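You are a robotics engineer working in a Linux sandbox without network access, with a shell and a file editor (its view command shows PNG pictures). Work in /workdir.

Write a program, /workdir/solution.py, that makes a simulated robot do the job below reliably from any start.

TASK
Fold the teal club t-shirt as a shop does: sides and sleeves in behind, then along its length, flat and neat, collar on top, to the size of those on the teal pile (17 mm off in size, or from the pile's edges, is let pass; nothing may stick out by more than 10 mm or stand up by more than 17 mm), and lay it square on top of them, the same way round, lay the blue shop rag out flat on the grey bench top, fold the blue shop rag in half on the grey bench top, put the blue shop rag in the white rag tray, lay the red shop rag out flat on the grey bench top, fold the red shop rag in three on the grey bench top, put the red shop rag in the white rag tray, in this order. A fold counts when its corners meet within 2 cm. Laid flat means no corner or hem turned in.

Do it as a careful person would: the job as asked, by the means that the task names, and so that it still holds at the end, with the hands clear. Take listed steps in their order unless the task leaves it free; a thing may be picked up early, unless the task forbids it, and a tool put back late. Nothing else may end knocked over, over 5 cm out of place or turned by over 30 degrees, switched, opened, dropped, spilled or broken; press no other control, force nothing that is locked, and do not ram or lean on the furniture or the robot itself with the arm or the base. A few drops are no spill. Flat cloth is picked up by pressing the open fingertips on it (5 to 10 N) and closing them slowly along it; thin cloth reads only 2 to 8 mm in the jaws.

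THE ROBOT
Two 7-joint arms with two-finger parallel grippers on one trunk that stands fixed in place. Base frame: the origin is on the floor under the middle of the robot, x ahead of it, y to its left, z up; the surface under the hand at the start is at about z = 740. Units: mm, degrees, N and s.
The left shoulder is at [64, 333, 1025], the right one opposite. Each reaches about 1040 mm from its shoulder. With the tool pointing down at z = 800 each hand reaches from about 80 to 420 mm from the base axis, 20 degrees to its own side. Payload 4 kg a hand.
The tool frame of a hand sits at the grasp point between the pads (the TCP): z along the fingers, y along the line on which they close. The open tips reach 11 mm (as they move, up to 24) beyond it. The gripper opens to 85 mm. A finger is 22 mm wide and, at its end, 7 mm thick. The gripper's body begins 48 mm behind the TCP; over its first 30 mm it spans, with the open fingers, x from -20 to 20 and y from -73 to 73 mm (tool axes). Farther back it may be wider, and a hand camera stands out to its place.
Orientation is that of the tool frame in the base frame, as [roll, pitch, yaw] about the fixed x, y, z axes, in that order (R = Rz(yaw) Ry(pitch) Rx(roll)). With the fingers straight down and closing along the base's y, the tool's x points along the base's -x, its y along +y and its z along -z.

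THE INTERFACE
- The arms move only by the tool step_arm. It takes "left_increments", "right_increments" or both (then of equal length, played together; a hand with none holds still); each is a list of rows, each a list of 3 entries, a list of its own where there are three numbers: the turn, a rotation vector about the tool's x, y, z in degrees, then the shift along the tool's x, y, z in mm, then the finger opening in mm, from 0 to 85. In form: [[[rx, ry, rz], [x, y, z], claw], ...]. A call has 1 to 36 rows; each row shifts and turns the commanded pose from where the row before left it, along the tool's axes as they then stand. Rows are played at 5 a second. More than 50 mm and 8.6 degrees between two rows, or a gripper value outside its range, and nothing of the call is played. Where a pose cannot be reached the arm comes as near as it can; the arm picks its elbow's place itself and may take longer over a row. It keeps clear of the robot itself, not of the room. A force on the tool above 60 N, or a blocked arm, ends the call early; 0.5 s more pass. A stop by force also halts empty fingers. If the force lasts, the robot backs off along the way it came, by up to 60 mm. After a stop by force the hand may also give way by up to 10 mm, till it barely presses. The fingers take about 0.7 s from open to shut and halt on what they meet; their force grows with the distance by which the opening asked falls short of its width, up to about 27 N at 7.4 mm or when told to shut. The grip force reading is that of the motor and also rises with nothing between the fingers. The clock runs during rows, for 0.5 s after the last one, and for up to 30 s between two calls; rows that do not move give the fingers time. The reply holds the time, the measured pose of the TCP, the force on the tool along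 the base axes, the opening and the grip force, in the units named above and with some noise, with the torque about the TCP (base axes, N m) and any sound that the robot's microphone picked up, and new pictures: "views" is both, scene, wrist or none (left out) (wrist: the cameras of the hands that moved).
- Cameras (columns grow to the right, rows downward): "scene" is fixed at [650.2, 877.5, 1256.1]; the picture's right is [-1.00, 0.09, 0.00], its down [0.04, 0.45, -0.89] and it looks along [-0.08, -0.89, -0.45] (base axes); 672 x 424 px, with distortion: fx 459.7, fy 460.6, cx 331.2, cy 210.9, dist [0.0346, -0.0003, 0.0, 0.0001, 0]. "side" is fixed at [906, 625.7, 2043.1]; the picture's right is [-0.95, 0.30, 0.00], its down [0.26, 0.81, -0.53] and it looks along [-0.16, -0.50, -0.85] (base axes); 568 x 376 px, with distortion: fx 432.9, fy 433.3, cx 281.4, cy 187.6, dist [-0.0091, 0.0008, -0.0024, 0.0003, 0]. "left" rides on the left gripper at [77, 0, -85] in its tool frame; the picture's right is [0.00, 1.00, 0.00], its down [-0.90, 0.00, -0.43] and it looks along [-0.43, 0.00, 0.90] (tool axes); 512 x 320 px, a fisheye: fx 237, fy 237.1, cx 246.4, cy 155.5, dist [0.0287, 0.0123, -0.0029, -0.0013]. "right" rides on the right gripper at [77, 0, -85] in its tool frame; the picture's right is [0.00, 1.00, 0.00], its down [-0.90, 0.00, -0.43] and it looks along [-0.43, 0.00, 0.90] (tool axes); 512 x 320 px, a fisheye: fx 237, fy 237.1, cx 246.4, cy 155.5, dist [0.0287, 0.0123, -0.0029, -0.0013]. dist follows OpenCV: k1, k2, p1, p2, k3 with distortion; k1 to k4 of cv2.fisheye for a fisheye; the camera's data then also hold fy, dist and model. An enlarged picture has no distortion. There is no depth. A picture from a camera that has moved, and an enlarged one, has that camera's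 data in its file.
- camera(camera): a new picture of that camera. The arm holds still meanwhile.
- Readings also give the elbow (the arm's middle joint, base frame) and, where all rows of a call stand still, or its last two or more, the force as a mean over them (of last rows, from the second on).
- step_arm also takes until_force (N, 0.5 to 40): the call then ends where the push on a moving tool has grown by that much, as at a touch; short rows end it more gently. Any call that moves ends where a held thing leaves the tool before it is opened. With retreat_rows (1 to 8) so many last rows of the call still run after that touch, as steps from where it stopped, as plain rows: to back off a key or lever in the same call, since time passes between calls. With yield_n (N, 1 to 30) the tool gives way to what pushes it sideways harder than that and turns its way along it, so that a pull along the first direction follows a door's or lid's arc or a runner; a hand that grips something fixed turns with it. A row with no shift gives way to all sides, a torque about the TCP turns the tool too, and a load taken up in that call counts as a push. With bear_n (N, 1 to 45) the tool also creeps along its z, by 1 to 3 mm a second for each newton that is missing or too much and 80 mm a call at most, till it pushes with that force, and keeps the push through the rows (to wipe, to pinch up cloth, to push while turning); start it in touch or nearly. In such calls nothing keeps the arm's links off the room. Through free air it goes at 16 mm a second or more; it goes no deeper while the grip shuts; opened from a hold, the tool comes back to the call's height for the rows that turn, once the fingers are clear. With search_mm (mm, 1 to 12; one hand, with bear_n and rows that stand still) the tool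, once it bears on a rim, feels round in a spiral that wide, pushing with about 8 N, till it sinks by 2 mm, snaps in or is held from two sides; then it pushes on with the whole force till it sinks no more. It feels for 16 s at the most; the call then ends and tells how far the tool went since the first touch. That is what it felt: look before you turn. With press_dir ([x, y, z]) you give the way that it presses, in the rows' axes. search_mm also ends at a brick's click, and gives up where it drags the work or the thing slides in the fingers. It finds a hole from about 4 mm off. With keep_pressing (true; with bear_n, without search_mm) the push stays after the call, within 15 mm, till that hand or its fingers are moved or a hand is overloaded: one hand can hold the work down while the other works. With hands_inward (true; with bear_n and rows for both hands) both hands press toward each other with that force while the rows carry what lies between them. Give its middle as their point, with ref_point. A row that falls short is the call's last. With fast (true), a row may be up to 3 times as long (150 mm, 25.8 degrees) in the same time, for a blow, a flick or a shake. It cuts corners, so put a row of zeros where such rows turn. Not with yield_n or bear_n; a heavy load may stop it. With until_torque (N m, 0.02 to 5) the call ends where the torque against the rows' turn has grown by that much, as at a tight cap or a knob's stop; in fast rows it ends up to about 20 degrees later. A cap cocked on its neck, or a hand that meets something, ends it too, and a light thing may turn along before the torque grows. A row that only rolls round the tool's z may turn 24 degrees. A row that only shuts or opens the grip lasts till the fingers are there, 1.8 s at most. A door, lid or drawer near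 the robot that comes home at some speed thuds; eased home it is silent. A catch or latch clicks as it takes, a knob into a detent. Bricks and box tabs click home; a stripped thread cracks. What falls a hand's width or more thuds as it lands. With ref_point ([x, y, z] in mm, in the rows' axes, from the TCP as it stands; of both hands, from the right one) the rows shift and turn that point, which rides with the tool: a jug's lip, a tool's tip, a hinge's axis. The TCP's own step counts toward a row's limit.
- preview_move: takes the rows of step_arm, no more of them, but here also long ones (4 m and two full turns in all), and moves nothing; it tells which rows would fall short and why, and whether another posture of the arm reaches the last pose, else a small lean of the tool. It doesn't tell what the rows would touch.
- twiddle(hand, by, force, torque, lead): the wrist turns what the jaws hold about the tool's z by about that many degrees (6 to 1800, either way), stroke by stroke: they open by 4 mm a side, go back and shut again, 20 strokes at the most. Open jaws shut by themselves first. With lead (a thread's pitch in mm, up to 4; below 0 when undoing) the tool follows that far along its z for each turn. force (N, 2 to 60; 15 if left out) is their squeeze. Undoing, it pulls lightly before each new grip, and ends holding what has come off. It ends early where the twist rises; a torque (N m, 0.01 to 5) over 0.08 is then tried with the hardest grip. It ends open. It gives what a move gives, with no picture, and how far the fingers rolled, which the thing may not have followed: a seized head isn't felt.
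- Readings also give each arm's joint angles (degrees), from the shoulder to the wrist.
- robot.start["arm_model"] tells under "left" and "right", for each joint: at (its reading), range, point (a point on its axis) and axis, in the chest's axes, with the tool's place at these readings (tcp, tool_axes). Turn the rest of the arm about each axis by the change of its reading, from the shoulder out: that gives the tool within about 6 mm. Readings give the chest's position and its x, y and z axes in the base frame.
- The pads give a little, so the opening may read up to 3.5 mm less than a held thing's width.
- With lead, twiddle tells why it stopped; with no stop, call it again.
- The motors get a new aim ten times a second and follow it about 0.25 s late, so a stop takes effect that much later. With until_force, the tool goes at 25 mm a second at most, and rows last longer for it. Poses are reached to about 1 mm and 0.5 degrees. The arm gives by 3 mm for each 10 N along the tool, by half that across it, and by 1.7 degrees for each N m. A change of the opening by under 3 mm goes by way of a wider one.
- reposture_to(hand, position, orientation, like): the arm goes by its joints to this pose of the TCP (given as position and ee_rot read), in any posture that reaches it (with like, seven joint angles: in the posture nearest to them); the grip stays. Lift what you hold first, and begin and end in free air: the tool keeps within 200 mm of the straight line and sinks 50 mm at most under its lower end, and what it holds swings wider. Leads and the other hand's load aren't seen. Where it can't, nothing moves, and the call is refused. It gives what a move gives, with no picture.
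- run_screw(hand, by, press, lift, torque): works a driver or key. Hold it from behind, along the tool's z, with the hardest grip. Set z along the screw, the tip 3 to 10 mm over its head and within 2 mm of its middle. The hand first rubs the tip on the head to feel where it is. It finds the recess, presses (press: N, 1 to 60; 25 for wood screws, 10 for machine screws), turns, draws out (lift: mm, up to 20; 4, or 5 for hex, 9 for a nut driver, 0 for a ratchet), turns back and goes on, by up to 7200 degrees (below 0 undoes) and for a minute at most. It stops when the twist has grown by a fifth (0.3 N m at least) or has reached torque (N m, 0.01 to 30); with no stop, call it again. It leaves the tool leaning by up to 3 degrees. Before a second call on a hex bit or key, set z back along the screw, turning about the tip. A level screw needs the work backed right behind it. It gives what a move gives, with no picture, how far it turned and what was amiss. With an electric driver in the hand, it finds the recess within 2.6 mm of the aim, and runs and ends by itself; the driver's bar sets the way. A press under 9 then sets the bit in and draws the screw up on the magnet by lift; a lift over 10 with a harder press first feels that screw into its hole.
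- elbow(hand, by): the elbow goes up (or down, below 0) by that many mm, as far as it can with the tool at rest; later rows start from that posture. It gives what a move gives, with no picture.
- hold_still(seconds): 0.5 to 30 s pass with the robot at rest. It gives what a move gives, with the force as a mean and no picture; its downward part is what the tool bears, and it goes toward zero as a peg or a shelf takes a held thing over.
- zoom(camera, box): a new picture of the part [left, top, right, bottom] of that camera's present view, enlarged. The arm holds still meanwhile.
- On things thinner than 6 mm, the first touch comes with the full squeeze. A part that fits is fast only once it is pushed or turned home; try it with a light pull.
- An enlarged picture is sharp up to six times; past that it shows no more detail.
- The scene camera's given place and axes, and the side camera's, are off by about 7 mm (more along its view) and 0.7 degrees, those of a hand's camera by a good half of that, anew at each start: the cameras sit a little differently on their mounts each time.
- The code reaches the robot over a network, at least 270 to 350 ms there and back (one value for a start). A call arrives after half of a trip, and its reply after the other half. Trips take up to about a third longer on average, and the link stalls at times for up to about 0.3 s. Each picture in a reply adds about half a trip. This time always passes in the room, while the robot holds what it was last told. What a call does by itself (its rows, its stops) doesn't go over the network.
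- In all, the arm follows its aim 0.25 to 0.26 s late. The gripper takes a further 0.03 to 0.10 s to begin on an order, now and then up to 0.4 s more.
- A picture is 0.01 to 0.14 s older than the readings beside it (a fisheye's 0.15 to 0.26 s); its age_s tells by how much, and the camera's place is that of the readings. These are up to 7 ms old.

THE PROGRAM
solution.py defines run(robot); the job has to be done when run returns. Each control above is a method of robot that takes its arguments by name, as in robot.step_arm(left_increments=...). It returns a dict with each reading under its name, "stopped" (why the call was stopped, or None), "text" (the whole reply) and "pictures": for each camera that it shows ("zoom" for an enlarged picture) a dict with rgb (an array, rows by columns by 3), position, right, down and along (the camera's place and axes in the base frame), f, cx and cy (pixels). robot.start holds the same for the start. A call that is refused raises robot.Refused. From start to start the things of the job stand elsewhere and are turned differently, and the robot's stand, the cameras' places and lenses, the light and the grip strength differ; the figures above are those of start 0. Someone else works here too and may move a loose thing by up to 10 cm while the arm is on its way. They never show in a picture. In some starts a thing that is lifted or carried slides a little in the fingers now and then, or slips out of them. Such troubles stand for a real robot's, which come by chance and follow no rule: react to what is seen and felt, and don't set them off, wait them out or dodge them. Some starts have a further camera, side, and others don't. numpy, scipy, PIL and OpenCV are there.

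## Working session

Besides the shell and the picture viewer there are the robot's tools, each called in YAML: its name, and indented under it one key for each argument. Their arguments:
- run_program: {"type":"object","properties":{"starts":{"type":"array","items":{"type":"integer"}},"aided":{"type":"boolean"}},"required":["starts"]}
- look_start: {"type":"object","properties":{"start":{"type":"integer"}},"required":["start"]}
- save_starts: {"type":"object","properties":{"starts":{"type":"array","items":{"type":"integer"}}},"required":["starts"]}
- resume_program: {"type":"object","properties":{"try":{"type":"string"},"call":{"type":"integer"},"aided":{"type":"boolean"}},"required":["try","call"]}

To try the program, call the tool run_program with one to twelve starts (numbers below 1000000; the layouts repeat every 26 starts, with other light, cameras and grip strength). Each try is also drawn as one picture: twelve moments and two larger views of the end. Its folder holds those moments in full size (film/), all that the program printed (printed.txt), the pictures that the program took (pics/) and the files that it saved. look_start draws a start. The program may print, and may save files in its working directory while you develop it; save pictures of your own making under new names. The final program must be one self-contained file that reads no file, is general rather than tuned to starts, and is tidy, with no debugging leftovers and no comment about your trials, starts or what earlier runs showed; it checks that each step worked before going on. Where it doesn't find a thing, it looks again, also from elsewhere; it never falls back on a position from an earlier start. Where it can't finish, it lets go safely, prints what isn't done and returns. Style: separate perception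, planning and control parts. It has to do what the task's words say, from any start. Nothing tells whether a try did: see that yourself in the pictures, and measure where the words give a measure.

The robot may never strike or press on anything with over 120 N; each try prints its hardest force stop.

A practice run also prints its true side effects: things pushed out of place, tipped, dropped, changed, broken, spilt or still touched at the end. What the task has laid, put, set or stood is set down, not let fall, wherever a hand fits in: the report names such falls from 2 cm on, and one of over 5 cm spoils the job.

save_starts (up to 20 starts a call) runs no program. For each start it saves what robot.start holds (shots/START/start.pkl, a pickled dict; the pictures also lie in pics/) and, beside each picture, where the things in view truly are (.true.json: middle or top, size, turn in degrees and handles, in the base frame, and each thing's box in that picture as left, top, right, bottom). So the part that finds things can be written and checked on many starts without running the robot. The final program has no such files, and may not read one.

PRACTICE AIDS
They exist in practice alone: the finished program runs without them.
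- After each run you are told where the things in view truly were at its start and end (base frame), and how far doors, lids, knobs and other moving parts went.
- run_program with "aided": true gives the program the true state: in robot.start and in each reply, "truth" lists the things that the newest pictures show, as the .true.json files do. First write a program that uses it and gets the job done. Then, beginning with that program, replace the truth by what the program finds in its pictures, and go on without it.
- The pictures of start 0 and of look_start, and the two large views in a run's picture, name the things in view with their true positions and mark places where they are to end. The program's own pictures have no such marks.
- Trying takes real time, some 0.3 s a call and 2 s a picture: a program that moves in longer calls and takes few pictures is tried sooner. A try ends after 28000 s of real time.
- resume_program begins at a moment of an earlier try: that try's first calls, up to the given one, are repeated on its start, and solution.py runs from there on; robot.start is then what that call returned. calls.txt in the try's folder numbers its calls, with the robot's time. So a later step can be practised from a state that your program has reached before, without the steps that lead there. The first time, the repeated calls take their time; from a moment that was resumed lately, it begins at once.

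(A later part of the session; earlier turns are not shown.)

```bash
cd /workdir; cat src/k_job.py
```

```text
def farthest_tips(shape, place, count=4):
    """The outline's tips that lie farthest from a place, well apart from each other."""
    tips = []
    for point in shape.rim[np.argsort(-np.linalg.norm(shape.rim - place, axis=1))]:
        if len(tips) < count and all(length(point - tip) > 70 for tip in tips):
            tips.append(point)
    return tips


def two_ends(shape):
    first = farthest_tips(shape, shape.centre, 1)[0]
    second = farthest_tips(shape, first, 1)[0]
    return farthest_tips(shape, second, 1)[0], second


def third_tip(shape, a, b):
    """The point of the outline that lies farthest from the line through two others."""
    return shape.rim[np.abs((shape.rim - a) @ left_of(unit(b - a))).argmax()]


def tip_grip(shape, tip, opening=44, **options):
    return Grip.across(tip, shape.outward(tip), opening, opening - 9, play=45, **options)


def top_grips(room, spot):
    """Grips that take the top layer of a cloth, away from its edges."""
    return [Grip(spot, direction(angle), 46, 23, play=45, floor=room.floor_at(spot)) for angle in (0, 90)]


def is_free(shape, lie, point):
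    """Whether a point of the pattern's outline shows where it should, clear of the other layer."""
    return lie.clearance(point) > 12 and abs(shape.inside(lie.at(point))) < 28


def as_planned(place, outward, reach):
    """Stands in for Shape.edge where a move is only thought through."""
    return place


def shoulder(across):
    half = np.array(SHIRT_HALF[3:6], float)
    return np.array([np.interp(abs(across), half[:, 1], half[:, 0]), across])


def side_folds(edge, lie, side, crease, outward):
    """The ways to fold one side of the shirt, with its sleeve, in over the line through crease."""
    grips = [Grip.across(edge(lie.spread((down, side * across)), outward, 50), outward, V['sw'], V['sd'], play=25, fuss=fuss)
             for down, across, fuss in ((V['cuff'], 231, 18), (V['hemd'], 157, 60))]
    goals = [grip.edge - 2 * ((grip.edge - crease) @ outward + more) * outward for grip, more in zip(grips, (V['bulge'], V['bulge'] + V['taper']))]
    return (Move(grips, fold_stops(grips, goals, BENCH + V['sfloor'], lean), -outward, V['swipe'], opening=V['sopen'], rise=V['srise']) for lean in (V['slean'], 12))


def hem_folds(edge, strip):
    """The ways to fold the hem of the strip, whose axis points to the collar, up toward the collar."""
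    crease = strip.at(strip.size[0] / 2 - V['L'], 0)
    for across, lean in ((66, 30), (66, 12), (76, 12), (76, 0)):
        grips = [Grip.across(edge(strip.at(-strip.size[0] / 2, side * across), -strip.axis, 30), -strip.axis, V['mw'], V['md'], play=25)
                 for side in (1, -1)]
        goals = [grip.edge + 2 * ((crease - grip.edge) @ strip.axis - V['hbulge']) * strip.axis for grip in grips]
        yield Move(grips, fold_stops(grips, goals, BENCH + V['hfloor'], lean), strip.axis, V['mwipe'])


def fold_grips(edge, packet):
    """Grips on the fold that the packet's axis points to."""
    return [Grip.across(edge(packet.at(packet.size[0] / 2, across), packet.axis, 25), packet.axis, V['pw'], V['pd'], play=20, slide=V['pslide'], dip=V['pdip'])
            for across in (V['ps'], -V['ps'])]


def pile_transfers(edge, packet, pile):
    """The ways to lift the packet by its fold and lay it on the pile, turned over."""
    grips, goal = fold_grips(edge, packet), Box(pile.at(V['pback'], 0), -pile.axis, packet.size)
    for lean in V['tleans']:
        yield Move(grips, transfer_stops(grips, packet, goal, PILE_TOP + V['pfloor'], 8, True, lean), goal.axis, V['pwipe'], result=goal, opening=30)


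class ShirtWork(Work):
    """Lays the shirt flat, face down; folds it; and turns it over onto the pile."""

    HOME = np.array([500.0, 30.0])
    HANG, BEARINGS = 520.0, (90, 270, 75, 105, 255, 285)
    DETOUR = 500.0
    PATS = ((-92, -62), (-92, 62), (-62, 62), (-62, -62), (0, -40), (0, 0), (0, 40), (60, 60), (60, 0), (60, -60))

    def __init__(self, worker, until):
        super().__init__(worker, "teal", until)
        self.lies, self.limit = [], math.inf

    def clear_pile(self):
        """Takes any rag that lies on the pile or against it out of the way."""
        for cloth in ("blue", "red"):
            for _ in range(4):
                shape = self.room.cloths.get(cloth)
                if not shape or self.room.pile.distance(shape.rim).min() < 45:
                    self.attempt(self.move_aside, cloth)

    def move_aside(self, cloth):
        shape = self.eyes.look(cloth)
        grips = [tip_grip(shape, tip) for tip in farthest_tips(shape, self.room.pile.centre) if self.room.pile.distance(tip) > 45]
        if self.room.pile.distance(shape.rim).min() < 45:
            expected, _ = self.worker.draw_out(cloth, shape, grips + top_grips(self.room, shape.middle), 330,
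                                               np.array([800.0, self.room.left - 200]), range(0, 360, 30))
            self.eyes.look(cloth, expected)

    def effort(self, lie):
        """What it would cost the arms to fold the shirt from where it lies flat, and to put it away."""
        down, half, total = direction(lie.angle), V['W'] / 2, 0.0
        folds = [side_folds(as_planned, lie, side, lie.at((0, side * half)), side * left_of(down)) for side in (1, -1)]
        for moves in folds + [hem_folds(as_planned, Box(lie.at((SHIRT_LENGTH / 2, 0)), -down, (SHIRT_LENGTH, 2 * half)))]:
            total += self.worker.cost(moves)
            if total == math.inf:
                return total
        packet = Box(lie.at((V['L'] / 2, 0)), down, (V['L'], 2 * half))
        return total + min(self.worker.cost(pile_transfers(as_planned, packet, self.room.pile)), self.DETOUR)

    def good_lies(self):
        """The lies of the flat shirt from which all of the folding can be done; the easiest first."""
        def bother(places, bearing):
            middles, hems = (places + direction(bearing) * SHIRT_LENGTH * share for share in (0.5, 1))
            return 0.3 * np.linalg.norm(middles - self.HOME, axis=1) + np.maximum(hems[:, 0] - 780, 0)

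        found, footprint = [], cover_points((SHIRT - (5, 0)) * (1, 1.06))
        for bearings in V['bearings']:
            for origin, angle, cost in itertools.islice(self.room.placings("teal", footprint, bearings, bother), V['nlies']):
                lie = Lie(SHIRT, *origin, angle)
                found.append((cost + self.effort(lie), lie))
            if angle > 45 and sum(cost < self.DETOUR for cost, _ in found) >= 2:
                break
        hook('lies', *['%.0f:%d,%d,%d' % (cost, *lie.origin, lie.angle) for cost, lie in found])
        found.sort(key=lambda entry: entry[0])
        self.limit = found[0][0] + 130
        return [lie for cost, lie in found if cost < self.limit]

    def look(self):
        """The shirt's shape on the bench; if it is not there, it is first taken off the pile."""
        try:
            return super().look()
        except Lost:
            self.taking_up(self.look_at_pile(), self.room.pile.at(80, -62))()
            return super().look()

    def flatten(self):
        self.clear_pile()
        self.lies, tries = self.lies or self.good_lies(), 0
        while not self.late(self.GRACE):
            shape = self.look()
            flat, creased = shape.shirt_lies
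            hook('fit', shape, creased if creased.score > flat.score + 0.035 else flat, flat, creased)
            hook('gaps', shape.inside(flat.spread(SHIRT[[2, 5, 6, 9, 10, 13, 14, 17]])))
            if flat.score > 0.93 and not shape.printed:
                tries += 1 + 5 * self.late()
                if flat.score > 0.95 - 0.005 * max(tries - 2, 0):
                    if self.effort(flat) < self.limit + 60 * tries:
                        return shape, flat
                    self.lies.sort(key=lambda good: length(good.origin - flat.origin) < 50 and abs(wrap(good.angle - flat.angle)) < 15)
            self.attempt(self.open, shape)
        raise Trouble("the t-shirt does not come to lie flat")

    def square_lays(self, shape, lie):
        """The ways to lay the shirt out by its shoulders or by the corners of its hem."""
        shoulders, hems = [shoulder(V['U']), shoulder(-V['U'])], [SHIRT[9], SHIRT[10]]
        for kind, pair, ahead in (("shoulders", shoulders, -1), ("hem", hems, 1)):
            if all(is_free(shape, lie, p) for p in pair) and lie.over(pair[0]) == lie.over(pair[1]):
                face_up = shape.printed == (lie.over(pair[0]) == lie.over((150, 0)))
                ways = [lie.way(p, (ahead, (0.45 if ahead < 0 else 1) * np.sign(p[1]))) for p in pair]
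                edges = [(shape.edge if ahead < 0 else shape.tip)(lie.at(p), way, 35) for p, way in zip(pair, ways)]
                line, bearing = pair[0][0] - 20 * ahead, 90 - 90 * ahead
                yield kind, dict(grips=[Grip.across(edge, way, V['lw'], V['ld']) for edge, way in zip(edges, ways)],
                                 footprint=(SHIRT * (1, 1.08) - (line, 0)) * ahead,
                                 wanted=bearing + (self.lies[0].angle if self.lies else 0),
                                 lead=lie.way(pair[0], (ahead, 0)) * (-1 if face_up else 1), span=2 * pair[0][1] - 20,
                                 targets=[(good.at((line, 0)), good.angle + bearing) for good in self.lies])

    def lays(self, shape):
        """The ways to lay the shirt out with two hands, as kinds and arguments of lay_out; the best first."""
        kinds, (flat, creased) = self.kinds, shape.shirt_lies
        lie = creased if creased.score > flat.score + 0.035 else flat
        misled = shape.area < 100000 and len(kinds) > 1 and set(kinds[-2:]) <= {"shoulders", "hem"}
        if lie.score > 0.84 and not misled:
            square = sorted(self.square_lays(shape, lie), key=lambda entry: kinds[-1:] == [entry[0]])
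            yield from (entry for entry in square if kinds[-2:] != [entry[0]] * 2)
            yield from ((kind, dict(lay, targets=None)) for kind, lay in square if kinds[-2:] != [kind] * 2)
        ends, drawn = two_ends(shape), kinds[-1:] == ["draw"]
        third = third_tip(shape, *ends)
        if drawn and (length(ends[0] - ends[1]) > 465 or kinds[-2:] == ["draw"] * 2):
            yield "ends", dict(grips=[tip_grip(shape, tip, V['ew']) for tip in ends], most=580,
                               footprint=np.array([(0.0, 265), (0, -265), (-300, -150), (-300, 150)]))
        if not drawn and shape.area > 60000 and kinds[-2:] != ["third"] * 2:
            for end in sorted(ends, key=lambda end: -length(end - third)):
                yield "third", dict(grips=[tip_grip(shape, tip, V['ew']) for tip in (third, end)], most=560,
                                    footprint=np.array([(0.0, 230), (0, -230), (-390, -160), (-390, 160)]))

    def draw_grips(self, shape):
        """Grips for drawing the shirt out: its tips, and now and then a place farther in, which frees what is caught."""
        drawn = self.kinds[-1:] == ["draw"]
        tips = farthest_tips(shape, self.held if drawn else shape.centre)
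        inward = tips[0] + 90 * unit(shape.middle - tips[0])
        if not drawn and shape.area > 60000:
            tips.insert(0, third_tip(shape, *two_ends(shape)))
        stuck = self.kinds.count("draw") % 3 == 2 and len(self.kinds) > 4 and shape.inside(inward) > 20
        return top_grips(self.room, inward) * bool(stuck) + [tip_grip(shape, tip, V['dw'], least=0.6) for tip in tips]

    def fold(self, shape, lie):
        """Folds the flat shirt; gives its shape and its box, whose axis points away from the collar."""
        worker, out = self.worker, left_of(direction(lie.angle))
        worker.move("fold the first side", side_folds(shape.edge, lie, 1, lie.at((0, V['W'] / 2)), out))
        shape = self.eyes.look("teal")
        crease = np.array([shape.edge(lie.at((down, V['W'] / 2 - 10)), out, 50) for down in np.linspace(70, 400, 12)])
        hook('crease', (crease - lie.origin) @ out)
        down = rotated(unit(crease[6:10].mean(0) - crease[:4].mean(0)), math.degrees(V['taper'] / 280))
        moved = shape.refit(SHIRT, [*lie.origin, lie.angle, heading(out), V['W'] / 2])
        hook('fit', shape, moved, lie, moved)
        if moved.score > 0.92 and abs(wrap(moved.angle - lie.angle)) < 15:
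            hook('moved', (moved.origin - lie.origin) @ out, moved.angle - lie.angle)
            lie = moved
        worker.move("fold the second side", side_folds(shape.edge, lie, -1, crease[:5].mean(0) - left_of(down) * V['W2'], -left_of(down)))
        shape = self.eyes.look("teal", z=BENCH + 6)
        strip = shape.box(-down)
        hook('box', strip, strip.overhang(shape.rim))
        self.require(170 < strip.size[1] < 200 and strip.overhang(shape.rim)[1] < 16 and strip.size[0] > 400,
                     "the t-shirt's sides are not folded neatly", self.taking_up(shape, strip.at(strip.size[0] / 2 - 130, 0)))
        strip = strip.reaching(shape.rim)
        worker.move("fold the hem up", hem_folds(shape.edge, strip))
        return self.look_at_packet(Box(strip.at((strip.size[0] - V['L']) / 2, 0), -strip.axis, (V['L'], V['W'])))

    def look_at_packet(self, expected):
        """The packet's shape and its box, whose axis points to its fold."""
        shape = self.eyes.look("teal", expected.outline(), z=BENCH + 10)
        box = shape.box(-expected.axis).reaching(shape.rim)
        hook('box', box, box.overhang(shape.rim))
        self.require(207 < box.size[0] < 238 and 173 < box.size[1] < 202 and box.overhang(shape.rim).max() < 14,
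                     "the t-shirt is not folded neatly to size", self.taking_up(shape, box.at(30, 0)))
        return shape, Box(box.centre, -box.axis, box.size)

    def turns(self, shape, packet):
        """Moves that put the packet down elsewhere on the bench; first those to where it can go on the pile from."""
        grips, pile = fold_grips(shape.edge, packet), self.room.pile

        def bother(places, bearing):
            return (0.4 * np.linalg.norm(places - self.HOME, axis=1) + abs(wrap(bearing - heading(pile.axis)))
                    + 3 * max(abs(wrap(bearing - heading(packet.axis))) - 90, 0))

        footprint = cover_points(Box((0, 0), (1, 0), packet.size + 60).outline())
        goals = [Box(place, direction(bearing), packet.size) for place, bearing, _ in
                 itertools.islice(self.room.placings("teal", footprint, range(0, 360, 15), bother), 8)]
        handy = (goal for goal in goals if self.worker.cost(pile_transfers(as_planned, goal, pile)) < math.inf)
        for goal in itertools.chain(handy, goals):
            yield Move(grips, transfer_stops(grips, packet, goal, BENCH + 4, 8), goal.axis, 20, result=goal, opening=30)

    def put_away(self, shape, packet):
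        pile = self.eyes.pile()
        for _ in range(3):
            if self.worker.cost(pile_transfers(shape.edge, packet, pile)) < math.inf:
                break
            shape, packet = self.look_at_packet(self.worker.move("turn the t-shirt", self.turns(shape, packet)))
        self.worker.move("put the t-shirt on the pile", pile_transfers(shape.edge, packet, pile))
        self.attempt(self.worker.pat, [pile.at(*spot) for spot in self.PATS], PILE_TOP + 3)
        shape = self.look_at_pile()
        self.require(shape.printed and (pile.overhang(shape.rim) < V['pover']).all(),
                     "the t-shirt does not lie square on the pile", self.taking_up(shape, pile.at(80, -62)))
        del self.room.cloths["teal"]

    def look_at_pile(self):
        pile = self.room.pile
        shape = self.eyes.look("teal", pile.outline(10), z=PILE_TOP + 12, with_pile=True)
        local = pile.local(shape.rim)
        hook('box', Box(pile.at(*(local.max(0) + local.min(0)) / 2), pile.axis, np.ptp(local, axis=0)), local.min(0), local.max(0), pile.centre, heading(pile.axis), pile.size)
        return shape
```

```bash
cd /workdir; cat src/l_rags.py
```

```text
def showing_hems(shape):
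    """The pairs of square corners that are the two ends of one hem; the clearest first."""
    found = []
    for a, b in itertools.combinations(shape.corners(), 2):
        line, span = unit(b.tip - a.tip), length(b.tip - a.tip)
        out = left_of(line) * np.sign(left_of(line) @ a.outward)
        askew = max(abs(wrap(heading(a.outward) - heading(out - line))), abs(wrap(heading(b.outward) - heading(out + line))))
        if RAG_SIDE - 40 < span < RAG_SIDE + 16 and askew < 24 and max(a.flaw, b.flaw) < 24:
            found.append((a.flaw + b.flaw + 0.5 * askew + 0.4 * abs(span - RAG_SIDE) + 0.1 * abs(wrap(heading(out), 180)), a, b, out))
    return [entry[1:] for entry in sorted(found, key=lambda entry: entry[0])]


def corner_grip(shape, corner, out):
    """A grip near a square corner, on the side that faces out."""
    toward = min(corner.ways, key=lambda way: abs(way @ out))
    return Grip.across(shape.edge(corner.tip + V['sc'] * toward, out, 15), out, V['hw'], V['hd'], play=20)


def hem_grip(shape, corner, side, distance):
    """A grip on one of a corner's sides."""
    way = corner.ways[side]
    out = left_of(way) * np.sign(left_of(way) @ corner.outward)
    return Grip.across(shape.edge(corner.tip + distance * way, out, 20), out, V['hw'], V['hd'], play=30)


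def spread_corners(shape):
    """The flaw, place and direction of each corner of a rag that shows at about its full size, else nothing."""
    box = shape.box((1, 0))
    if shape.area < 0.92 * RAG_SIDE ** 2 or np.abs(box.size - RAG_SIDE).max() > 20:
        return []
    ways = [unit(place - box.centre) for place in box.outline()]
    tips = [shape.tip(place, way, 40) for place, way in zip(box.outline(), ways)]
    flaws = [25 * max(shape.bluntness(tip) - 1.15, 0) - shape.inside(place) for tip, place in zip(tips, box.outline())]
    hook('flaws', box.size, np.array(flaws))
    return list(zip(flaws, tips, ways))


def lies_flat(shape, corners, leeway):
    """Whether the rag shows at its full size, with four sharp corners."""
    return (shape.area > V['farea'] - 200 * leeway and shape.box((1, 0)).size.min() > RAG_SIDE - 8 - leeway / 2
            and max(flaw for flaw, _, _ in corners) < 13.5 + leeway)


def box_hems(shape, corners):
    """For each hem of a rag that lies spread out: the worse flaw of its corners, two grips and the way out."""
    box = shape.box((1, 0))
    for out in (box.axis, -box.axis, left_of(box.axis), -left_of(box.axis)):
        places = [box.centre + RAG_SIDE / 2 * out + side * (RAG_SIDE / 2 - V['sc'] - 2) * left_of(out) for side in (1, -1)]
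        yield (max(flaw for flaw, _, way in corners if way @ out > 0),
               [Grip.across(shape.edge(place, out, 20), out, V['hw'], V['hd'], play=20) for place in places], out)


class RagWork(Work):
    """Lays a rag flat, folds it and puts it in the tray, where it lies on the rag under, if there is one."""

    HOME = np.array([530.0, 20.0])
    HANG, BEARINGS = 370.0, (90, 270, 75, 105, 255, 285, 60, 120, 240, 300)
    SPREAD = RAG - (RAG_SIDE / 2 - 20, 0)

    def __init__(self, worker, cloth, layers, until, under=None):
        super().__init__(worker, cloth, until)
        self.layers, self.under = layers, under
        self.size = np.array([RAG_SIDE / layers, RAG_SIDE])
        self.floor, self.goal = TRAY_FLOOR + 5 * bool(under), None

    def flatten(self):
        smoothed = tries = 0
        while not self.late(self.GRACE):
            shape = self.look()
            hook('corners', shape)
            corners = spread_corners(shape)
            curled = [corner for corner in corners if smoothed < 2 and corner[0] > (V['iron'], 13.5)[smoothed]]
            if curled:
                smoothed += 1
                for _, tip, way in curled:
                    self.attempt(self.worker.smooth, tip, way)
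            elif corners and lies_flat(shape, corners, 3 * max(tries - 1, 0) + 15 * self.late()):
                hook('flat', True)
                return (shape,)
            else:
                smoothed, tries = 0, tries + bool(corners)
                self.attempt(self.open, shape)
        raise Trouble(f"the {self.name} does not come to lie flat")

    def hem_lays(self, shape):
        """The ways to lay the rag out by a whole hem. If that has not made it flat, it is turned over."""
        kinds, corners = self.kinds, spread_corners(shape)
        over = kinds[-1:] == ["hem"] and bool(corners or kinds[-2:] == ["hem"] * 2 and shape.area > 60000)
        hems = [([corner_grip(shape, corner, out) for corner in (a, b)], out) for a, b, out in showing_hems(shape)[:2]]
        if corners:
            sign = -1 if kinds[-1:] == ["over"] else 1
            hems = [hem[1:] for hem in sorted(box_hems(shape, corners), key=lambda hem: sign * hem[0] - 4 * abs(hem[2][0]))]
        for grips, out in hems:
            yield "over" if over else "hem", dict(grips=grips, footprint=self.SPREAD, lead=-out if over else out, unroll=not over)

    def lays(self, shape):
        """The ways to lay the rag out with two hands, as kinds and arguments of lay_out; the best first."""
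        kinds = self.kinds
        if not (kinds[-1:] == ["hem"] and shape.area < 45000 or kinds[-3:] == ["hem"] * 3 and shape.area < 60000):
            yield from self.hem_lays(shape)
        sides = [(corner, side) for corner in shape.corners() if corner.flaw < 14 for side in (0, 1)]
        sides.sort(key=lambda entry: 3 * entry[0].flaw - entry[0].runs[entry[1]])
        for corner, side in sides[:3]:
            run = corner.runs[side]
            if (run > 160 and shape.area > (66000 if kinds[-2:] == ["part"] * 2 else 45000)
                    or run > 215 and shape.area > 33000 and "part" not in kinds[-2:]):
                far = hem_grip(shape, corner, side, min(run - 16, 250))
                yield "part", dict(grips=[corner_grip(shape, corner, far.outward), far], footprint=self.SPREAD, lead=far.outward, unroll=True)
        for corner, side in sides[:4] if "slant" not in kinds[-3:] else []:
            tip = farthest_tips(shape, corner.tip, 1)[0]
            if corner.runs[side] > 80 and length(tip - corner.tip) > 300:
                yield "slant", dict(grips=[hem_grip(shape, corner, side, min(corner.runs[side] - 20, V['offd'])), tip_grip(shape, tip)],
                                    footprint=np.array([(15.0, 170), (15, -170), (-90, -200), (-230, 0), (-90, 200)]))
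        ends = two_ends(shape)
        if kinds[-1:] == ["draw"] and len(kinds) > 1 and "ends" not in kinds[-4:] and length(ends[0] - ends[1]) > 300:
            yield "ends", dict(grips=[tip_grip(shape, tip) for tip in ends], most=400,
                               footprint=np.array([(15.0, 190), (15, -190), (-200, 0)]))

    def draw_grips(self, shape):
        """Grips for drawing the rag out: its corners and tips, and now and then a side, so as not to go round in circles."""
        kinds = self.kinds
        if kinds[-1:] == ["draw"]:
            tips = farthest_tips(shape, self.held)
        else:
            tips = [corner.tip for corner in shape.corners() if corner.flaw < 10 and min(corner.runs) < 180] + farthest_tips(shape, shape.centre)
        if kinds[-1:] in (["ends"], ["slant"]) or kinds[-1:] == ["draw"] and kinds.count("draw") % 3 == 0:
            tips.insert(0, third_tip(shape, *two_ends(shape)))
        return [tip_grip(shape, tip) for tip in tips]

    def unfold(self, shape, box):
        """Lays the folded rag out again by its top layer, whose free edge the box's axis points to."""
        spots = [box.at(box.size[0] / 2 - 32, across) for across in (105, -105)]
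        if shape.inside(np.array(spots)).min() > 15:
            grips = [Grip(spot, box.axis, 40, 30, play=25, floor=self.room.floor_at(spot)) for spot in spots]
            with contextlib.suppress(NoWay):
                hook('kind', 'unfold')
                self.expected = self.worker.lay_out(self.cloth, shape, grips, self.SPREAD, self.HOME, unroll=True)
                return
        self.taking_up(shape, shape.middle)()

    def ways_to_fold(self, shape):
        """Moves that pinch up a ridge across the flat rag and lay it over; only those after which it can go in the tray."""
        space = self.room.space(self.cloth)
        for hint in V['hints']:
            box = shape.box(hint)
            along = box.size[0] / 2 - V['top'][self.layers - 2] * box.size[0] / RAG_SIDE
            spots = [shape.edge(box.at(along, 0) + side * box.size[1] / 2, side, 25) - V['rin'] * side
                     for side in (left_of(box.axis), -left_of(box.axis))]
            grips = [Grip(spot, box.axis, V['rw'], V['rw'] / 2, play=10, retry=False) for spot in spots]
            if self.layers == 2:
                stops = halving_stops(grips, -box.axis, RAG_SIDE / 2 - grips[0].spare)
            else:
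                run = box.size[0] / 2 + along - V['zb'] - grips[0].spare
                stops = fold_stops(grips, [spot - run * box.axis for spot in spots], BENCH + V['zf'], V['flean'])
            folded = Box(stops[-1].places.mean(0) + (self.size[0] / 2 + 10) * box.axis, box.axis, self.size)
            if space(folded.outline(30)).min() > 0 and self.worker.cost(self.ways_to_tray(as_planned, folded, self.room.tray)) < math.inf:
                yield Move(grips, stops, -box.axis, V['rwipe'], result=folded, rise=V['rrise'])

    def is_neat(self, shape, box, leeway):
        """Whether the outline is that of the folded rag, with its layers square on each other."""
        wider, longer = box.size - self.size
        return (-6 - leeway < wider < 4 * self.layers + leeway and -5 - 2 * leeway < longer < 9 + leeway / 2
                and box.overhang(shape.rim).max() < 8 + leeway and shape.inside(box.outline()).min() > -11 - leeway)

    def fold(self, shape):
        """Folds the flat rag; gives its shape and its box, whose axis points to the free edge of the top layer."""
        return self.look_at_fold(self.worker.move(f"fold the {self.name}", self.ways_to_fold(shape)))

    def look_at_fold(self, expected):
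        shape = self.eyes.look(self.cloth, expected.outline(20), z=BENCH + 5)
        box = shape.box(expected.axis)
        hook('box', box, box.overhang(shape.rim), shape.inside(box.outline()))
        self.require(self.is_neat(shape, box, 0), f"the {self.name} is not folded neatly", lambda: self.unfold(shape, box))
        return shape, box

    def ways_to_tray(self, edge, box, tray):
        """Moves that take the rag by its top fold and lay it in the tray."""
        floor = self.floor if tray is self.room.tray else BENCH
        out, carry = -box.axis, V['carry'][self.layers - 2]
        for across, aside in ((122, 0), (114, 0), (114, 12)):
            grips = [Grip.across(edge(box.at(-box.size[0] / 2, side * across), out, 25), out, V['cw'][self.layers - 2], V['cd'], play=10,
                                 dip=V['dip'][self.layers - 2], slide=1, press=V['cpress'], retry=False) for side in (1, -1)]
            for way in sorted((left_of(tray.axis), -left_of(tray.axis)), key=lambda way: -way @ out):
                goal = Box(tray.centre + aside * tray.axis * np.sign(tray.axis[1]), -way, box.size)
                stops = carrying_stops(grips, carry[0], goal.centre + carry[1] * way, way, wrap(heading(way) - heading(out)), floor, carry[2])
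                yield Move(grips, stops, way, V['rwipe'], result=goal, rise=V['rrise'], slack=V['cslack'])

    def put_away(self, shape, box):
        for _ in range(3):
            try:
                return self.check_in_tray(self.worker.move(f"put the {self.name} in the tray", self.ways_to_tray(shape.edge, box, self.eyes.tray())))
            except Miss:
                self.worker.fingers.put_down()
                shape, box = self.look_at_fold(box)
        raise Untidy(f"the {self.name} cannot be picked up", lambda: self.unfold(shape, box))

    def check_in_tray(self, goal):
        self.goal, tray = goal, self.eyes.tray()
        shape = self.eyes.look(self.cloth, goal.outline(), z=self.floor + 5)
        box = shape.box(goal.axis)
        hook('box', box, box.overhang(shape.rim), shape.inside(box.outline()), tray.overhang(shape.rim))
        self.require(self.is_neat(shape, box, 4) and tray.overhang(shape.rim).max() < 0,
                     f"the {self.name} does not lie neatly in the tray", lambda: self.take_out(shape, box))

    def take_out(self, shape, box):
        """Takes the rag out of the tray again, and sees to the one under it."""
        if not self.under:
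            return self.unfold(shape, box)
        self.taking_up(shape, shape.middle)()
        self.look()
        if self.under.goal:
            self.under.until = self.until - self.GRACE
            self.under.see_to()

    def see_to(self):
        """Folds the rag anew if it no longer lies neatly in the tray."""
        try:
            self.check_in_tray(self.goal)
        except Trouble as trouble:
            self.recover(trouble)
            self.flaws = self.do()
```

```bash
cd /workdir; cat src/a_head.py src/g_plan.py
```

```text
import contextlib
import copy
import functools
import itertools
import math
import time

import cv2
import numpy as np
from scipy import ndimage
from scipy.optimize import least_squares, minimize
from scipy.spatial.transform import Rotation

HANDS = ("left", "right")
OTHER = {"left": "right", "right": "left"}
SIDE = {"left": 1.0, "right": -1.0}
BENCH = 740.0
TRAY_SIZE = (330.0, 200.0)
TRAY_FLOOR = BENCH + 4
TRAY_RIM = BENCH + 28
PILE_SIZE = (217.0, 179.0)
PILE_TOP = BENCH + 40
CLOTHS = {"teal": "teal t-shirt", "blue": "blue rag", "red": "red rag"}


class Trouble(Exception):
    """A step could not be carried out."""


class NoWay(Trouble):
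    """The arms cannot make a move; nothing was done."""


class Lost(Trouble):
    """A thing is nowhere to be seen."""


class Untidy(Trouble):
    """A cloth did not come to lie as it should; undo is the move that takes it up again."""

    def __init__(self, flaw, undo):
        super().__init__(flaw)
        self.undo = undo


def unit(v):
    v = np.asarray(v, float)
    return v / max(np.linalg.norm(v), 1e-9)


def length(v):
    return float(np.linalg.norm(v))


def heading(v):
    return math.degrees(math.atan2(v[1], v[0]))


def direction(degrees):
    return np.array([math.cos(math.radians(degrees)), math.sin(math.radians(degrees))])


def left_of(v):
    return np.array([-v[1], v[0]])


def wrap(degrees, period=360.0):
    return (degrees + period / 2) % period - period / 2



# ======================================================================================
# Planning
# ======================================================================================

class Room:
    """What the arms and the cloths have to keep clear of."""

    NEAR, FAR, STAND_TOP = 200.0, 990.0, 900.0

    def __init__(self):
        self.right, self.left = -490.0, 500.0
        self.pile = self.tray = None
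        self.cloths = {}

    def arm_gap(self, balls):
        """How far rows of balls keep from the walls, the robot's stand, the bench and what stands on it."""
        x, y, z = np.moveaxis(balls, -1, 0)
        under = z - BALL_RADII * (np.arange(len(BALL_RADII)) < len(BALL_RADII) - 1)
        gaps = [y - BALL_RADII - self.right - 12, self.FAR - x - BALL_RADII, under[..., :-1] - BENCH - 4,
                np.maximum(x - self.NEAR + 15, z - self.STAND_TOP) - BALL_RADII]
        if self.pile:
            gaps.append(np.maximum(self.pile.distance(balls[..., :2]) - BALL_RADII - 12, under - PILE_TOP - 3))
        if self.tray:
            off_rim = np.abs((np.abs(self.tray.local(balls[..., :2])) - self.tray.size / 2 + 2).max(-1))
            gaps.append(np.maximum(off_rim - BALL_RADII, under - TRAY_RIM - 6))
        return min(gap.min() for gap in gaps)

    def finger_gap(self, spots, floor):
        """How far fingertips at these places keep from the tray's rim and from the sides of the pile."""
        off_rim = np.abs((np.abs(self.tray.local(spots)) - self.tray.size / 2 + 2).max(-1)).min() - 2
        return math.inf if floor >= PILE_TOP else min(off_rim, self.pile.distance(spots).min() - 6)

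    def floor_at(self, place):
        """The height of what lies under a place."""
        if self.pile.distance(place) == 0:
            return PILE_TOP
        return TRAY_FLOOR if self.tray.distance(place) == 0 else BENCH

    def space(self, cloth):
        """A function that tells how far places lie from the bench's edges and from the other things."""
        grid = Grid((100, -760), (1100, 860), 8.0)
        places = grid.places()
        x, y = np.moveaxis(places, -1, 0)
        free = (x > self.NEAR) & (x < self.FAR) & (y > self.right) & (y < self.left)
        for box in (self.pile, self.tray):
            free &= box.distance(places) > 0
        for other, shape in self.cloths.items():
            if other != cloth:
                free &= shape.inside(places) < 0
        field = grid.cell * (ndimage.distance_transform_edt(free) - ndimage.distance_transform_edt(~free))
        return lambda spots: grid.read(field, spots)

    def placings(self, cloth, footprint, bearings, bother):
        """Places, bearings and costs for a footprint (points along and across the bearing); the best first.

        bother(places, bearing) adds what else speaks against them.
        """
        space = self.space(cloth)
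        places = Grid((220, -500), (900, 700), 20.0).places().reshape(-1, 2)
        found = []
        for bearing in bearings:
            crowding = np.maximum(28 - space(places[:, None] + rotated(footprint, bearing)), 0)
            costs = 4 * crowding.max(1) + 8 * crowding.mean(1) + bother(places, bearing)
            found += [(costs[i], bearing, places[i]) for i in np.argsort(costs)[:40]]
        given = []
        for cost, bearing, place in sorted(found, key=lambda entry: entry[0]):
            if not any(abs(wrap(bearing - b)) < 20 and length(place - p) < 50 for b, p in given):
                given.append((bearing, place))
                yield place, bearing, cost


class Grip:
    """Where and how to pinch cloth.

    The fingers come down round spot and close along outward, or up to play degrees off it. The hand
    slides meanwhile, so that the inner finger may stay put, and dip lowers the outer one. spare is the
    cloth beyond the pinch, and least is what the jaws should read.
    """

    def __init__(self, spot, outward, opening, spare, play=30, slide=0.0, floor=BENCH, dip=0.0, least=1.85, fuss=18, press=7.0, retry=True):
        self.fuss, self.press, self.retry = fuss, press, retry
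        self.spot, self.outward, self.least = np.asarray(spot, float), unit(outward), least
        self.opening, self.spare, self.play, self.floor, self.dip = opening, spare, play, floor, dip
        self.slide = -slide * opening / 2 * self.outward
        self.held = self.spot + self.slide
        self.edge = self.held + self.outward * spare

    @classmethod
    def across(cls, edge, outward, opening, depth, **options):
        """Rolls an edge up against the outer finger; the inner one comes down so deep within the cloth."""
        grip = cls(edge - unit(outward) * (depth - opening / 2), outward, opening, depth - 4, **options)
        grip.edge = np.asarray(edge, float)
        return grip


class Stop:
    """A moment of a move: where the fingertips are, by how much the cloth has turned, and how far it is turned over."""

    def __init__(self, places, heights, turn=0.0, pace=45.0, lean=(0.0, 0.0), over=0.0):
        self.places = np.reshape(places, (-1, 2))
        self.heights = np.broadcast_to(heights, len(self.places))
        self.turn, self.pace, self.lean, self.over = turn, pace, np.asarray(lean), over


class Move:
    """Grips, the stops that they go through, and how they let go.

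    At the end the held edges face along ways, and the fingers go on that way by stroke. An edge that
    was turned over is stroked flat; any other is unrolled. result is where the cloth should then lie.
    """

    def __init__(self, grips, stops, ways, stroke, unroll=False, result=None, opening=20.0, rise=1.0, slack=0.0):
        self.slack = slack
        self.grips, self.stops, self.stroke, self.unroll, self.result = grips, stops, stroke, unroll, result
        self.ways = np.broadcast_to(ways, (len(grips), 2))
        self.back = (max(grip.spare for grip in grips) + V['uback']) * unroll
        self.opening, self.rise = self.back + 4 if unroll else opening, rise

    def spanning(self, span):
        """The stops for hands that took the cloth so far apart; on the way they leave it slack."""
        stops = [copy.copy(stop) for stop in self.stops]
        for stop in stops:
            apart = unit(stop.places[0] - stop.places[1]) * (span - (V['lslack'] if stop is stops[-1] else self.slack))
            stop.places = stop.places.mean(0) + np.outer((0.5, -0.5), apart)
        return stops

    def finger_gap(self, room):
        """How far the fingers keep from the tray and the pile as they let go."""
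        first, last = (-self.back, self.stroke + self.opening) if self.unroll else (
            -self.opening / 2, self.stroke + self.opening / 2)
        end = self.stops[-1]
        return min(room.finger_gap(finger_track(place, way, first, last), end.heights[0])
                   for place, way in zip(end.places, self.ways))


def finger_track(place, way, first, last):
    """Points of the patch that fingers cover, from first to last along a way."""
    along, across = np.meshgrid(np.linspace(first - 7, last + 7, 15), (-11, 0, 11))
    return place + along[..., None] * way + across[..., None] * left_of(way)


class Stance:
    """A hand over a grip, turned to a yaw and tilted about the line on which it closes."""

    HOVER = 9.0

    def __init__(self, hand, arm, room, grip, yaw, tilt):
        self.hand, self.arm, self.room, self.grip, self.known = hand, arm, room, grip, {}
        self.askew = wrap(yaw + 90 - heading(grip.outward), 180)
        height = grip.floor + self.HOVER + 11 * abs(math.sin(math.radians(tilt)))
        self.pose = tool_at((*grip.spot, height), yaw, tilt * direction(yaw) - grip.dip * grip.outward, fingertips(grip.opening))

    def posture(self, swivel):
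        """The arm's joints and balls, or None if it cannot stand so."""
        if swivel not in self.known:
            joints = self.arm.natural(self.pose, swivel)
            balls = None if joints is None else self.arm.balls(joints)
            self.known[swivel] = (joints, balls) if joints is not None and self.room.arm_gap(balls) > 0 else None
        return self.known[swivel]


class Hold:
    """One hand's way of taking a grip and carrying it through stops; its lean turns with the cloth."""

    def __init__(self, stance, index, stops, lean):
        self.stance, self.index, self.stops, self.lean = stance, index, stops, lean
        self.hand, self.arm, self.grip, self.pinch = stance.hand, stance.arm, stance.grip, stance.pose
        self.traced, self.posture, self.cost = {}, None, 0.0

    def pose(self, stop):
        place, yaw = stop.places[self.index], self.pinch[3] + stop.turn - 2 * stop.over * self.stance.askew
        lean = rotated(self.lean, stop.turn) + stop.lean
        pose = self.arm.posed((*place, stop.heights[self.index]), yaw, lean, fingertips())
        return shifted(pose, up=np.abs(tool_axes(pose)[2, :2]) @ (11, 8))

    def way(self):
        return [shifted(self.pinch, self.grip.held - self.grip.spot, 12)] + [self.pose(stop) for stop in self.stops]

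    def hand_balls(self):
        return np.array([pose[:3] + HAND_BALLS @ tool_axes(pose).T for pose in self.way])

    def balls(self, counts, swivel):
        """The arm's balls along the move, or None if it can't be made."""
        if swivel not in self.traced:
            keys = [self.pinch] + self.way
            poses = [a + (b - a) * k / n for a, b, n in zip(keys, keys[1:], counts) for k in range(1, n + 1)]
            traced = self.arm.trace(self.stance.posture(swivel)[0], poses)
            self.traced[swivel] = traced[1] if traced and self.stance.room.arm_gap(traced[1]) > 0 else None
        return self.traced[swivel]


def hold_choices(hand, arm, room, grips, index, stops):
    """The ways in which a hand may take one of the grips, each with a cost and the elbow's swivel."""
    grip, choices = grips[index], []
    inward = unit(grips[1 - index].held - grip.held) if len(grips) == 2 else np.array([0, -SIDE[hand]])
    for off in (0, grip.play, -grip.play):
        closing = rotated(grip.outward, off)
        if room.finger_gap(finger_track(grip.spot, closing, -grip.opening / 2, grip.opening / 2), grip.floor) < 7:
            continue
        for yaw, tilt in itertools.product(arm.yaws(grip.spot, heading(closing) - 90), (0, 15, -15, 30, -30, 45, -45)):
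            stance = Stance(hand, arm, room, grip, yaw, tilt)
            twist = max(abs(yaw + stop.turn - arm.mid_yaw(stop.places[index])) for stop in stops)
            if twist < 185 and 250 < arm.upright(stance.pose)[4] < arm.upper + arm.fore - 14:
                for lean in (0, 16, 32, 48):
                    hold = Hold(stance, index, stops, lean * inward)
                    cost = grip.fuss * bool(off) + 0.5 * abs(tilt) + 0.5 * lean + 0.25 * max(twist - 90, 0)
                    choices += [(cost + 0.6 * abs(swivel), hold, swivel) for swivel in (0, 45, -45)]
    return sorted(choices, key=lambda choice: choice[0])[:250]


def plan_holds(arms, resting, room, grips, stops, effort=160):
    """The holds with which the hands can take these grips through these stops, or None.

    resting holds the balls of each arm when it is out of the way.
    """
    tips = [np.array([(*grip.edge, grip.floor) for grip in grips])] * 2
    tips += [np.column_stack([stop.places, stop.heights]) for stop in stops]
    turns = np.abs(np.diff([0, 0] + [stop.turn for stop in stops]))
    counts = [1 + int(max(np.linalg.norm(b - a, axis=1).max() / 70, turn / 20))
              for a, b, turn in zip(tips, tips[1:], turns)]
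    teams = []
    for hands in itertools.permutations(HANDS, len(grips)):
        stretch = sum(max(max(length(t[i] - arms[h].shoulder) for t in tips) - 650, 0) for i, h in enumerate(hands))
        crossed = max(max(SIDE[hands[0]] * (t[-1, 1] - t[0, 1]) for t in tips), 0)
        if stretch < 680 and crossed < 130:
            choices = [hold_choices(h, arms[h], room, grips, i, stops) for i, h in enumerate(hands)]
            teams += [(0.1 * stretch + 0.2 * crossed + sum(c[0] for c in team), team) for team in itertools.product(*choices)]

    @functools.cache
    def can_stand(*stances):
        postures = [stance.posture(swivel) for stance, swivel in stances]
        return all(postures) and (len(postures) == 1 or arms_apart(postures[0][1], postures[1][1]) > 0)

    @functools.cache
    def hands_clear(*holds):
        return len(holds) == 1 or arms_apart(holds[0].hand_balls, holds[1].hand_balls) > 0

    for cost, team in sorted(teams, key=lambda entry: entry[0]):
        holds, balls = [hold for _, hold, _ in team], []
        if (any(hold.traced.get(swivel, True) is None for _, hold, swivel in team)
                or not can_stand(*((hold.stance, swivel) for _, hold, swivel in team)) or not hands_clear(*holds)):
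            continue
        for _, hold, swivel in team:
            effort -= 0.01 if swivel in hold.traced else 1
            balls.append(hold.balls(counts, swivel))
            if balls[-1] is None:
                break
        else:
            if arms_apart(balls[0], balls[1] if len(team) == 2 else resting[OTHER[holds[0].hand]]) > 0:
                for _, hold, swivel in team:
                    hold.posture, hold.cost = hold.stance.posture(swivel)[0], cost
                return holds
        if effort < 0:
            break
    return None


def hang_stops(grips, centre, hang, above, turn):
    """Stops that lift held cloth till it hangs free and bring the grips above these places."""
    spots = np.array([grip.held for grip in grips])
    middle, goal = spots.mean(0), above.mean(0)
    start = middle + np.clip(0.6 * (centre - middle), -120, 120)
    start += (np.clip(start, (380, -250), (640, 330)) - start) * 0.6
    stops = [Stop(spots, grips[0].floor + 45), Stop(spots - middle + start, BENCH + hang + 40)]
    steps = 1 + int(abs(turn) / 40)
    for k in range(1, steps + 1):
        share = k / steps
        apart = rotated(spots - middle, share * turn) * (1 - share) + rotated(above - goal, (share - 1) * turn) * share
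        stops.append(Stop(start + (goal - start) * share + apart, BENCH + hang + 40 - 20 * share, share * turn))
    return stops


def lay_stops(ends, bearing, run, turn):
    """Stops that draw hanging cloth out on the bench, toward a bearing, till the grips are at the ends."""
    last = min(70.0, 0.3 * run)
    return [Stop(ends - last * direction(bearing), BENCH + 0.45 * last, turn), Stop(ends, BENCH + 3, turn, pace=25)]


def fold_stops(grips, goals, floor, lean):
    """Stops that turn the held flap over, so that the edge at each grip comes to lie at its goal."""
    held = np.array([grip.edge - grip.outward * grip.spare for grip in grips])
    inward = unit(np.mean(goals, axis=0) - held.mean(0))
    runs = np.array([goal - inward * grip.spare for grip, goal in zip(grips, goals)]) - held
    flaps = np.linalg.norm(runs, axis=1) / 2
    return [Stop(held + along * runs, floor + 3 + up * flaps, pace=25, lean=-share * lean * inward, over=share)
            for along, up, share in V['arc']]


def halving_stops(grips, way, hang):
    """Stops that lift a ridge till both halves of the cloth hang from it, and draw them down, one on the other."""
    held, lean, drag = np.array([grip.held for grip in grips]), -V['rlean'] * way, V['rdrag']
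    touch = held + (25 - drag) * way
    return [Stop(held, BENCH + 0.6 * hang, pace=25), Stop(held, BENCH + hang + 20, pace=25),
            Stop(touch - 45 * way, BENCH + hang + 50, pace=25), Stop(touch, BENCH + hang + 20, pace=15),
            Stop(touch + 0.45 * hang * way, BENCH + 0.92 * hang, pace=15),
            Stop(touch + (0.8 * hang + 0.65 * drag) * way, BENCH + 0.3 * hang, pace=15, lean=lean),
            Stop(touch + (hang + drag) * way, BENCH + V['rlow'], pace=15, lean=lean)]


def carrying_stops(grips, lifts, end, way, turn, floor, path):
    """Stops that lift a folded rag by its fold, carry it hanging and lay it down along a way, till the grips are round end.

    lifts are distances back from the grips and heights; path holds distances ahead of end, heights and leans.
    """
    held = np.array([grip.held for grip in grips])
    middle = held.mean(0)
    start, above = middle - lifts[-1][0] * grips[0].outward, end + path[0][0] * way
    stops = [Stop(held - back * grips[0].outward, BENCH + height, pace=25) for back, height in lifts]
    stops += [Stop(start + (above - start) * share + rotated(held - middle, share * turn), floor + path[0][1], share * turn,
                   pace=25, lean=-share * path[0][2] * way) for share in np.linspace(0, 1, 2 + int(abs(turn) / 30))]
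    return stops + [Stop(np.maximum(end + ahead * way + rotated(held - middle, turn), (Room.NEAR + 6, -math.inf)), floor + height, turn,
                         pace=14, lean=-lean * way) for ahead, height, lean in path[1:]]


def transfer_stops(grips, packet, goal, floor, drag, flip=False, lean=0.0):
    """Stops that lift a folded cloth by the edge that its box's axis points to, and lay it into the box goal.

    That edge ends up where the axis of goal points to; with flip, the other face comes up.
    """
    turn = wrap(heading(goal.axis) - heading(packet.axis) + 180 * flip)
    held = np.array([grip.edge - grip.outward * grip.spare for grip in grips])
    middle = held.mean(0)
    ahead = packet.local(middle)[0]
    hang = ahead + packet.size[0] / 2
    high = max(floor, PILE_TOP) + hang + 40
    start, end = middle - 0.8 * hang * packet.axis, goal.at(ahead + goal.size[0] / 2 - packet.size[0] / 2, 0)
    above = end - goal.axis * (hang + drag)
    stops = [Stop(held - back * hang * packet.axis, grips[0].floor + 10 + up * hang, pace=25)
             for back, up in ((0.15, 0.3), (0.5, 0.72), (0.8, 1.05))]
    for share in np.linspace(0, 1, 2 + int(abs(turn) / 30)):
        stops.append(Stop(start + (above - start) * share + rotated(held - middle, share * turn), high, share * turn, pace=25))
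    apart = rotated(held - middle, turn)
    lean = -lean * goal.axis
    stops.append(Stop(above + apart, floor + hang + 14, turn, pace=8, lean=lean))
    stops += [Stop(end + apart - goal.axis * (back * hang + share * drag), floor + V['tlow'] + up * hang, turn, pace=15, lean=lean)
              for back, share, up in ((0.85, 1, 0.9), (0.55, 0.6, 0.66), (0.2, 0.2, 0.3), (0, 0, 0))]
    return stops


def camera_poses(arms, sample, outline):
    """Hands and poses from which a hand's camera sees most of an outline; the best first."""
    middle = (outline.min(0) + outline.max(0)) / 2
    found = []
    for hand, height, ahead, turn in itertools.product(HANDS, (400, 490, 580), (-70, -20, 30, 80), (0, 90)):
        yaw = 180 - turn * SIDE[hand]
        place = np.clip(middle + ahead * direction(yaw + 180), (330, -380), (760, 640))
        pose = arms[hand].posed((*place, BENCH + height), yaw, -10 * direction(yaw), CAMERA_ON_TOOL)
        seen = sample.from_pose(pose).sees(outline, BENCH).mean()
        found.append((600 * (1 - seen) + 0.12 * height + 0.15 * length(place - middle) + 0.25 * turn
                      + 0.5 * length(pose[4:]) + 0.1 * max(-SIDE[hand] * place[1], -60), hand, pose))
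    return [(hand, pose) for _, hand, pose in sorted(found, key=lambda entry: entry[0])]
```

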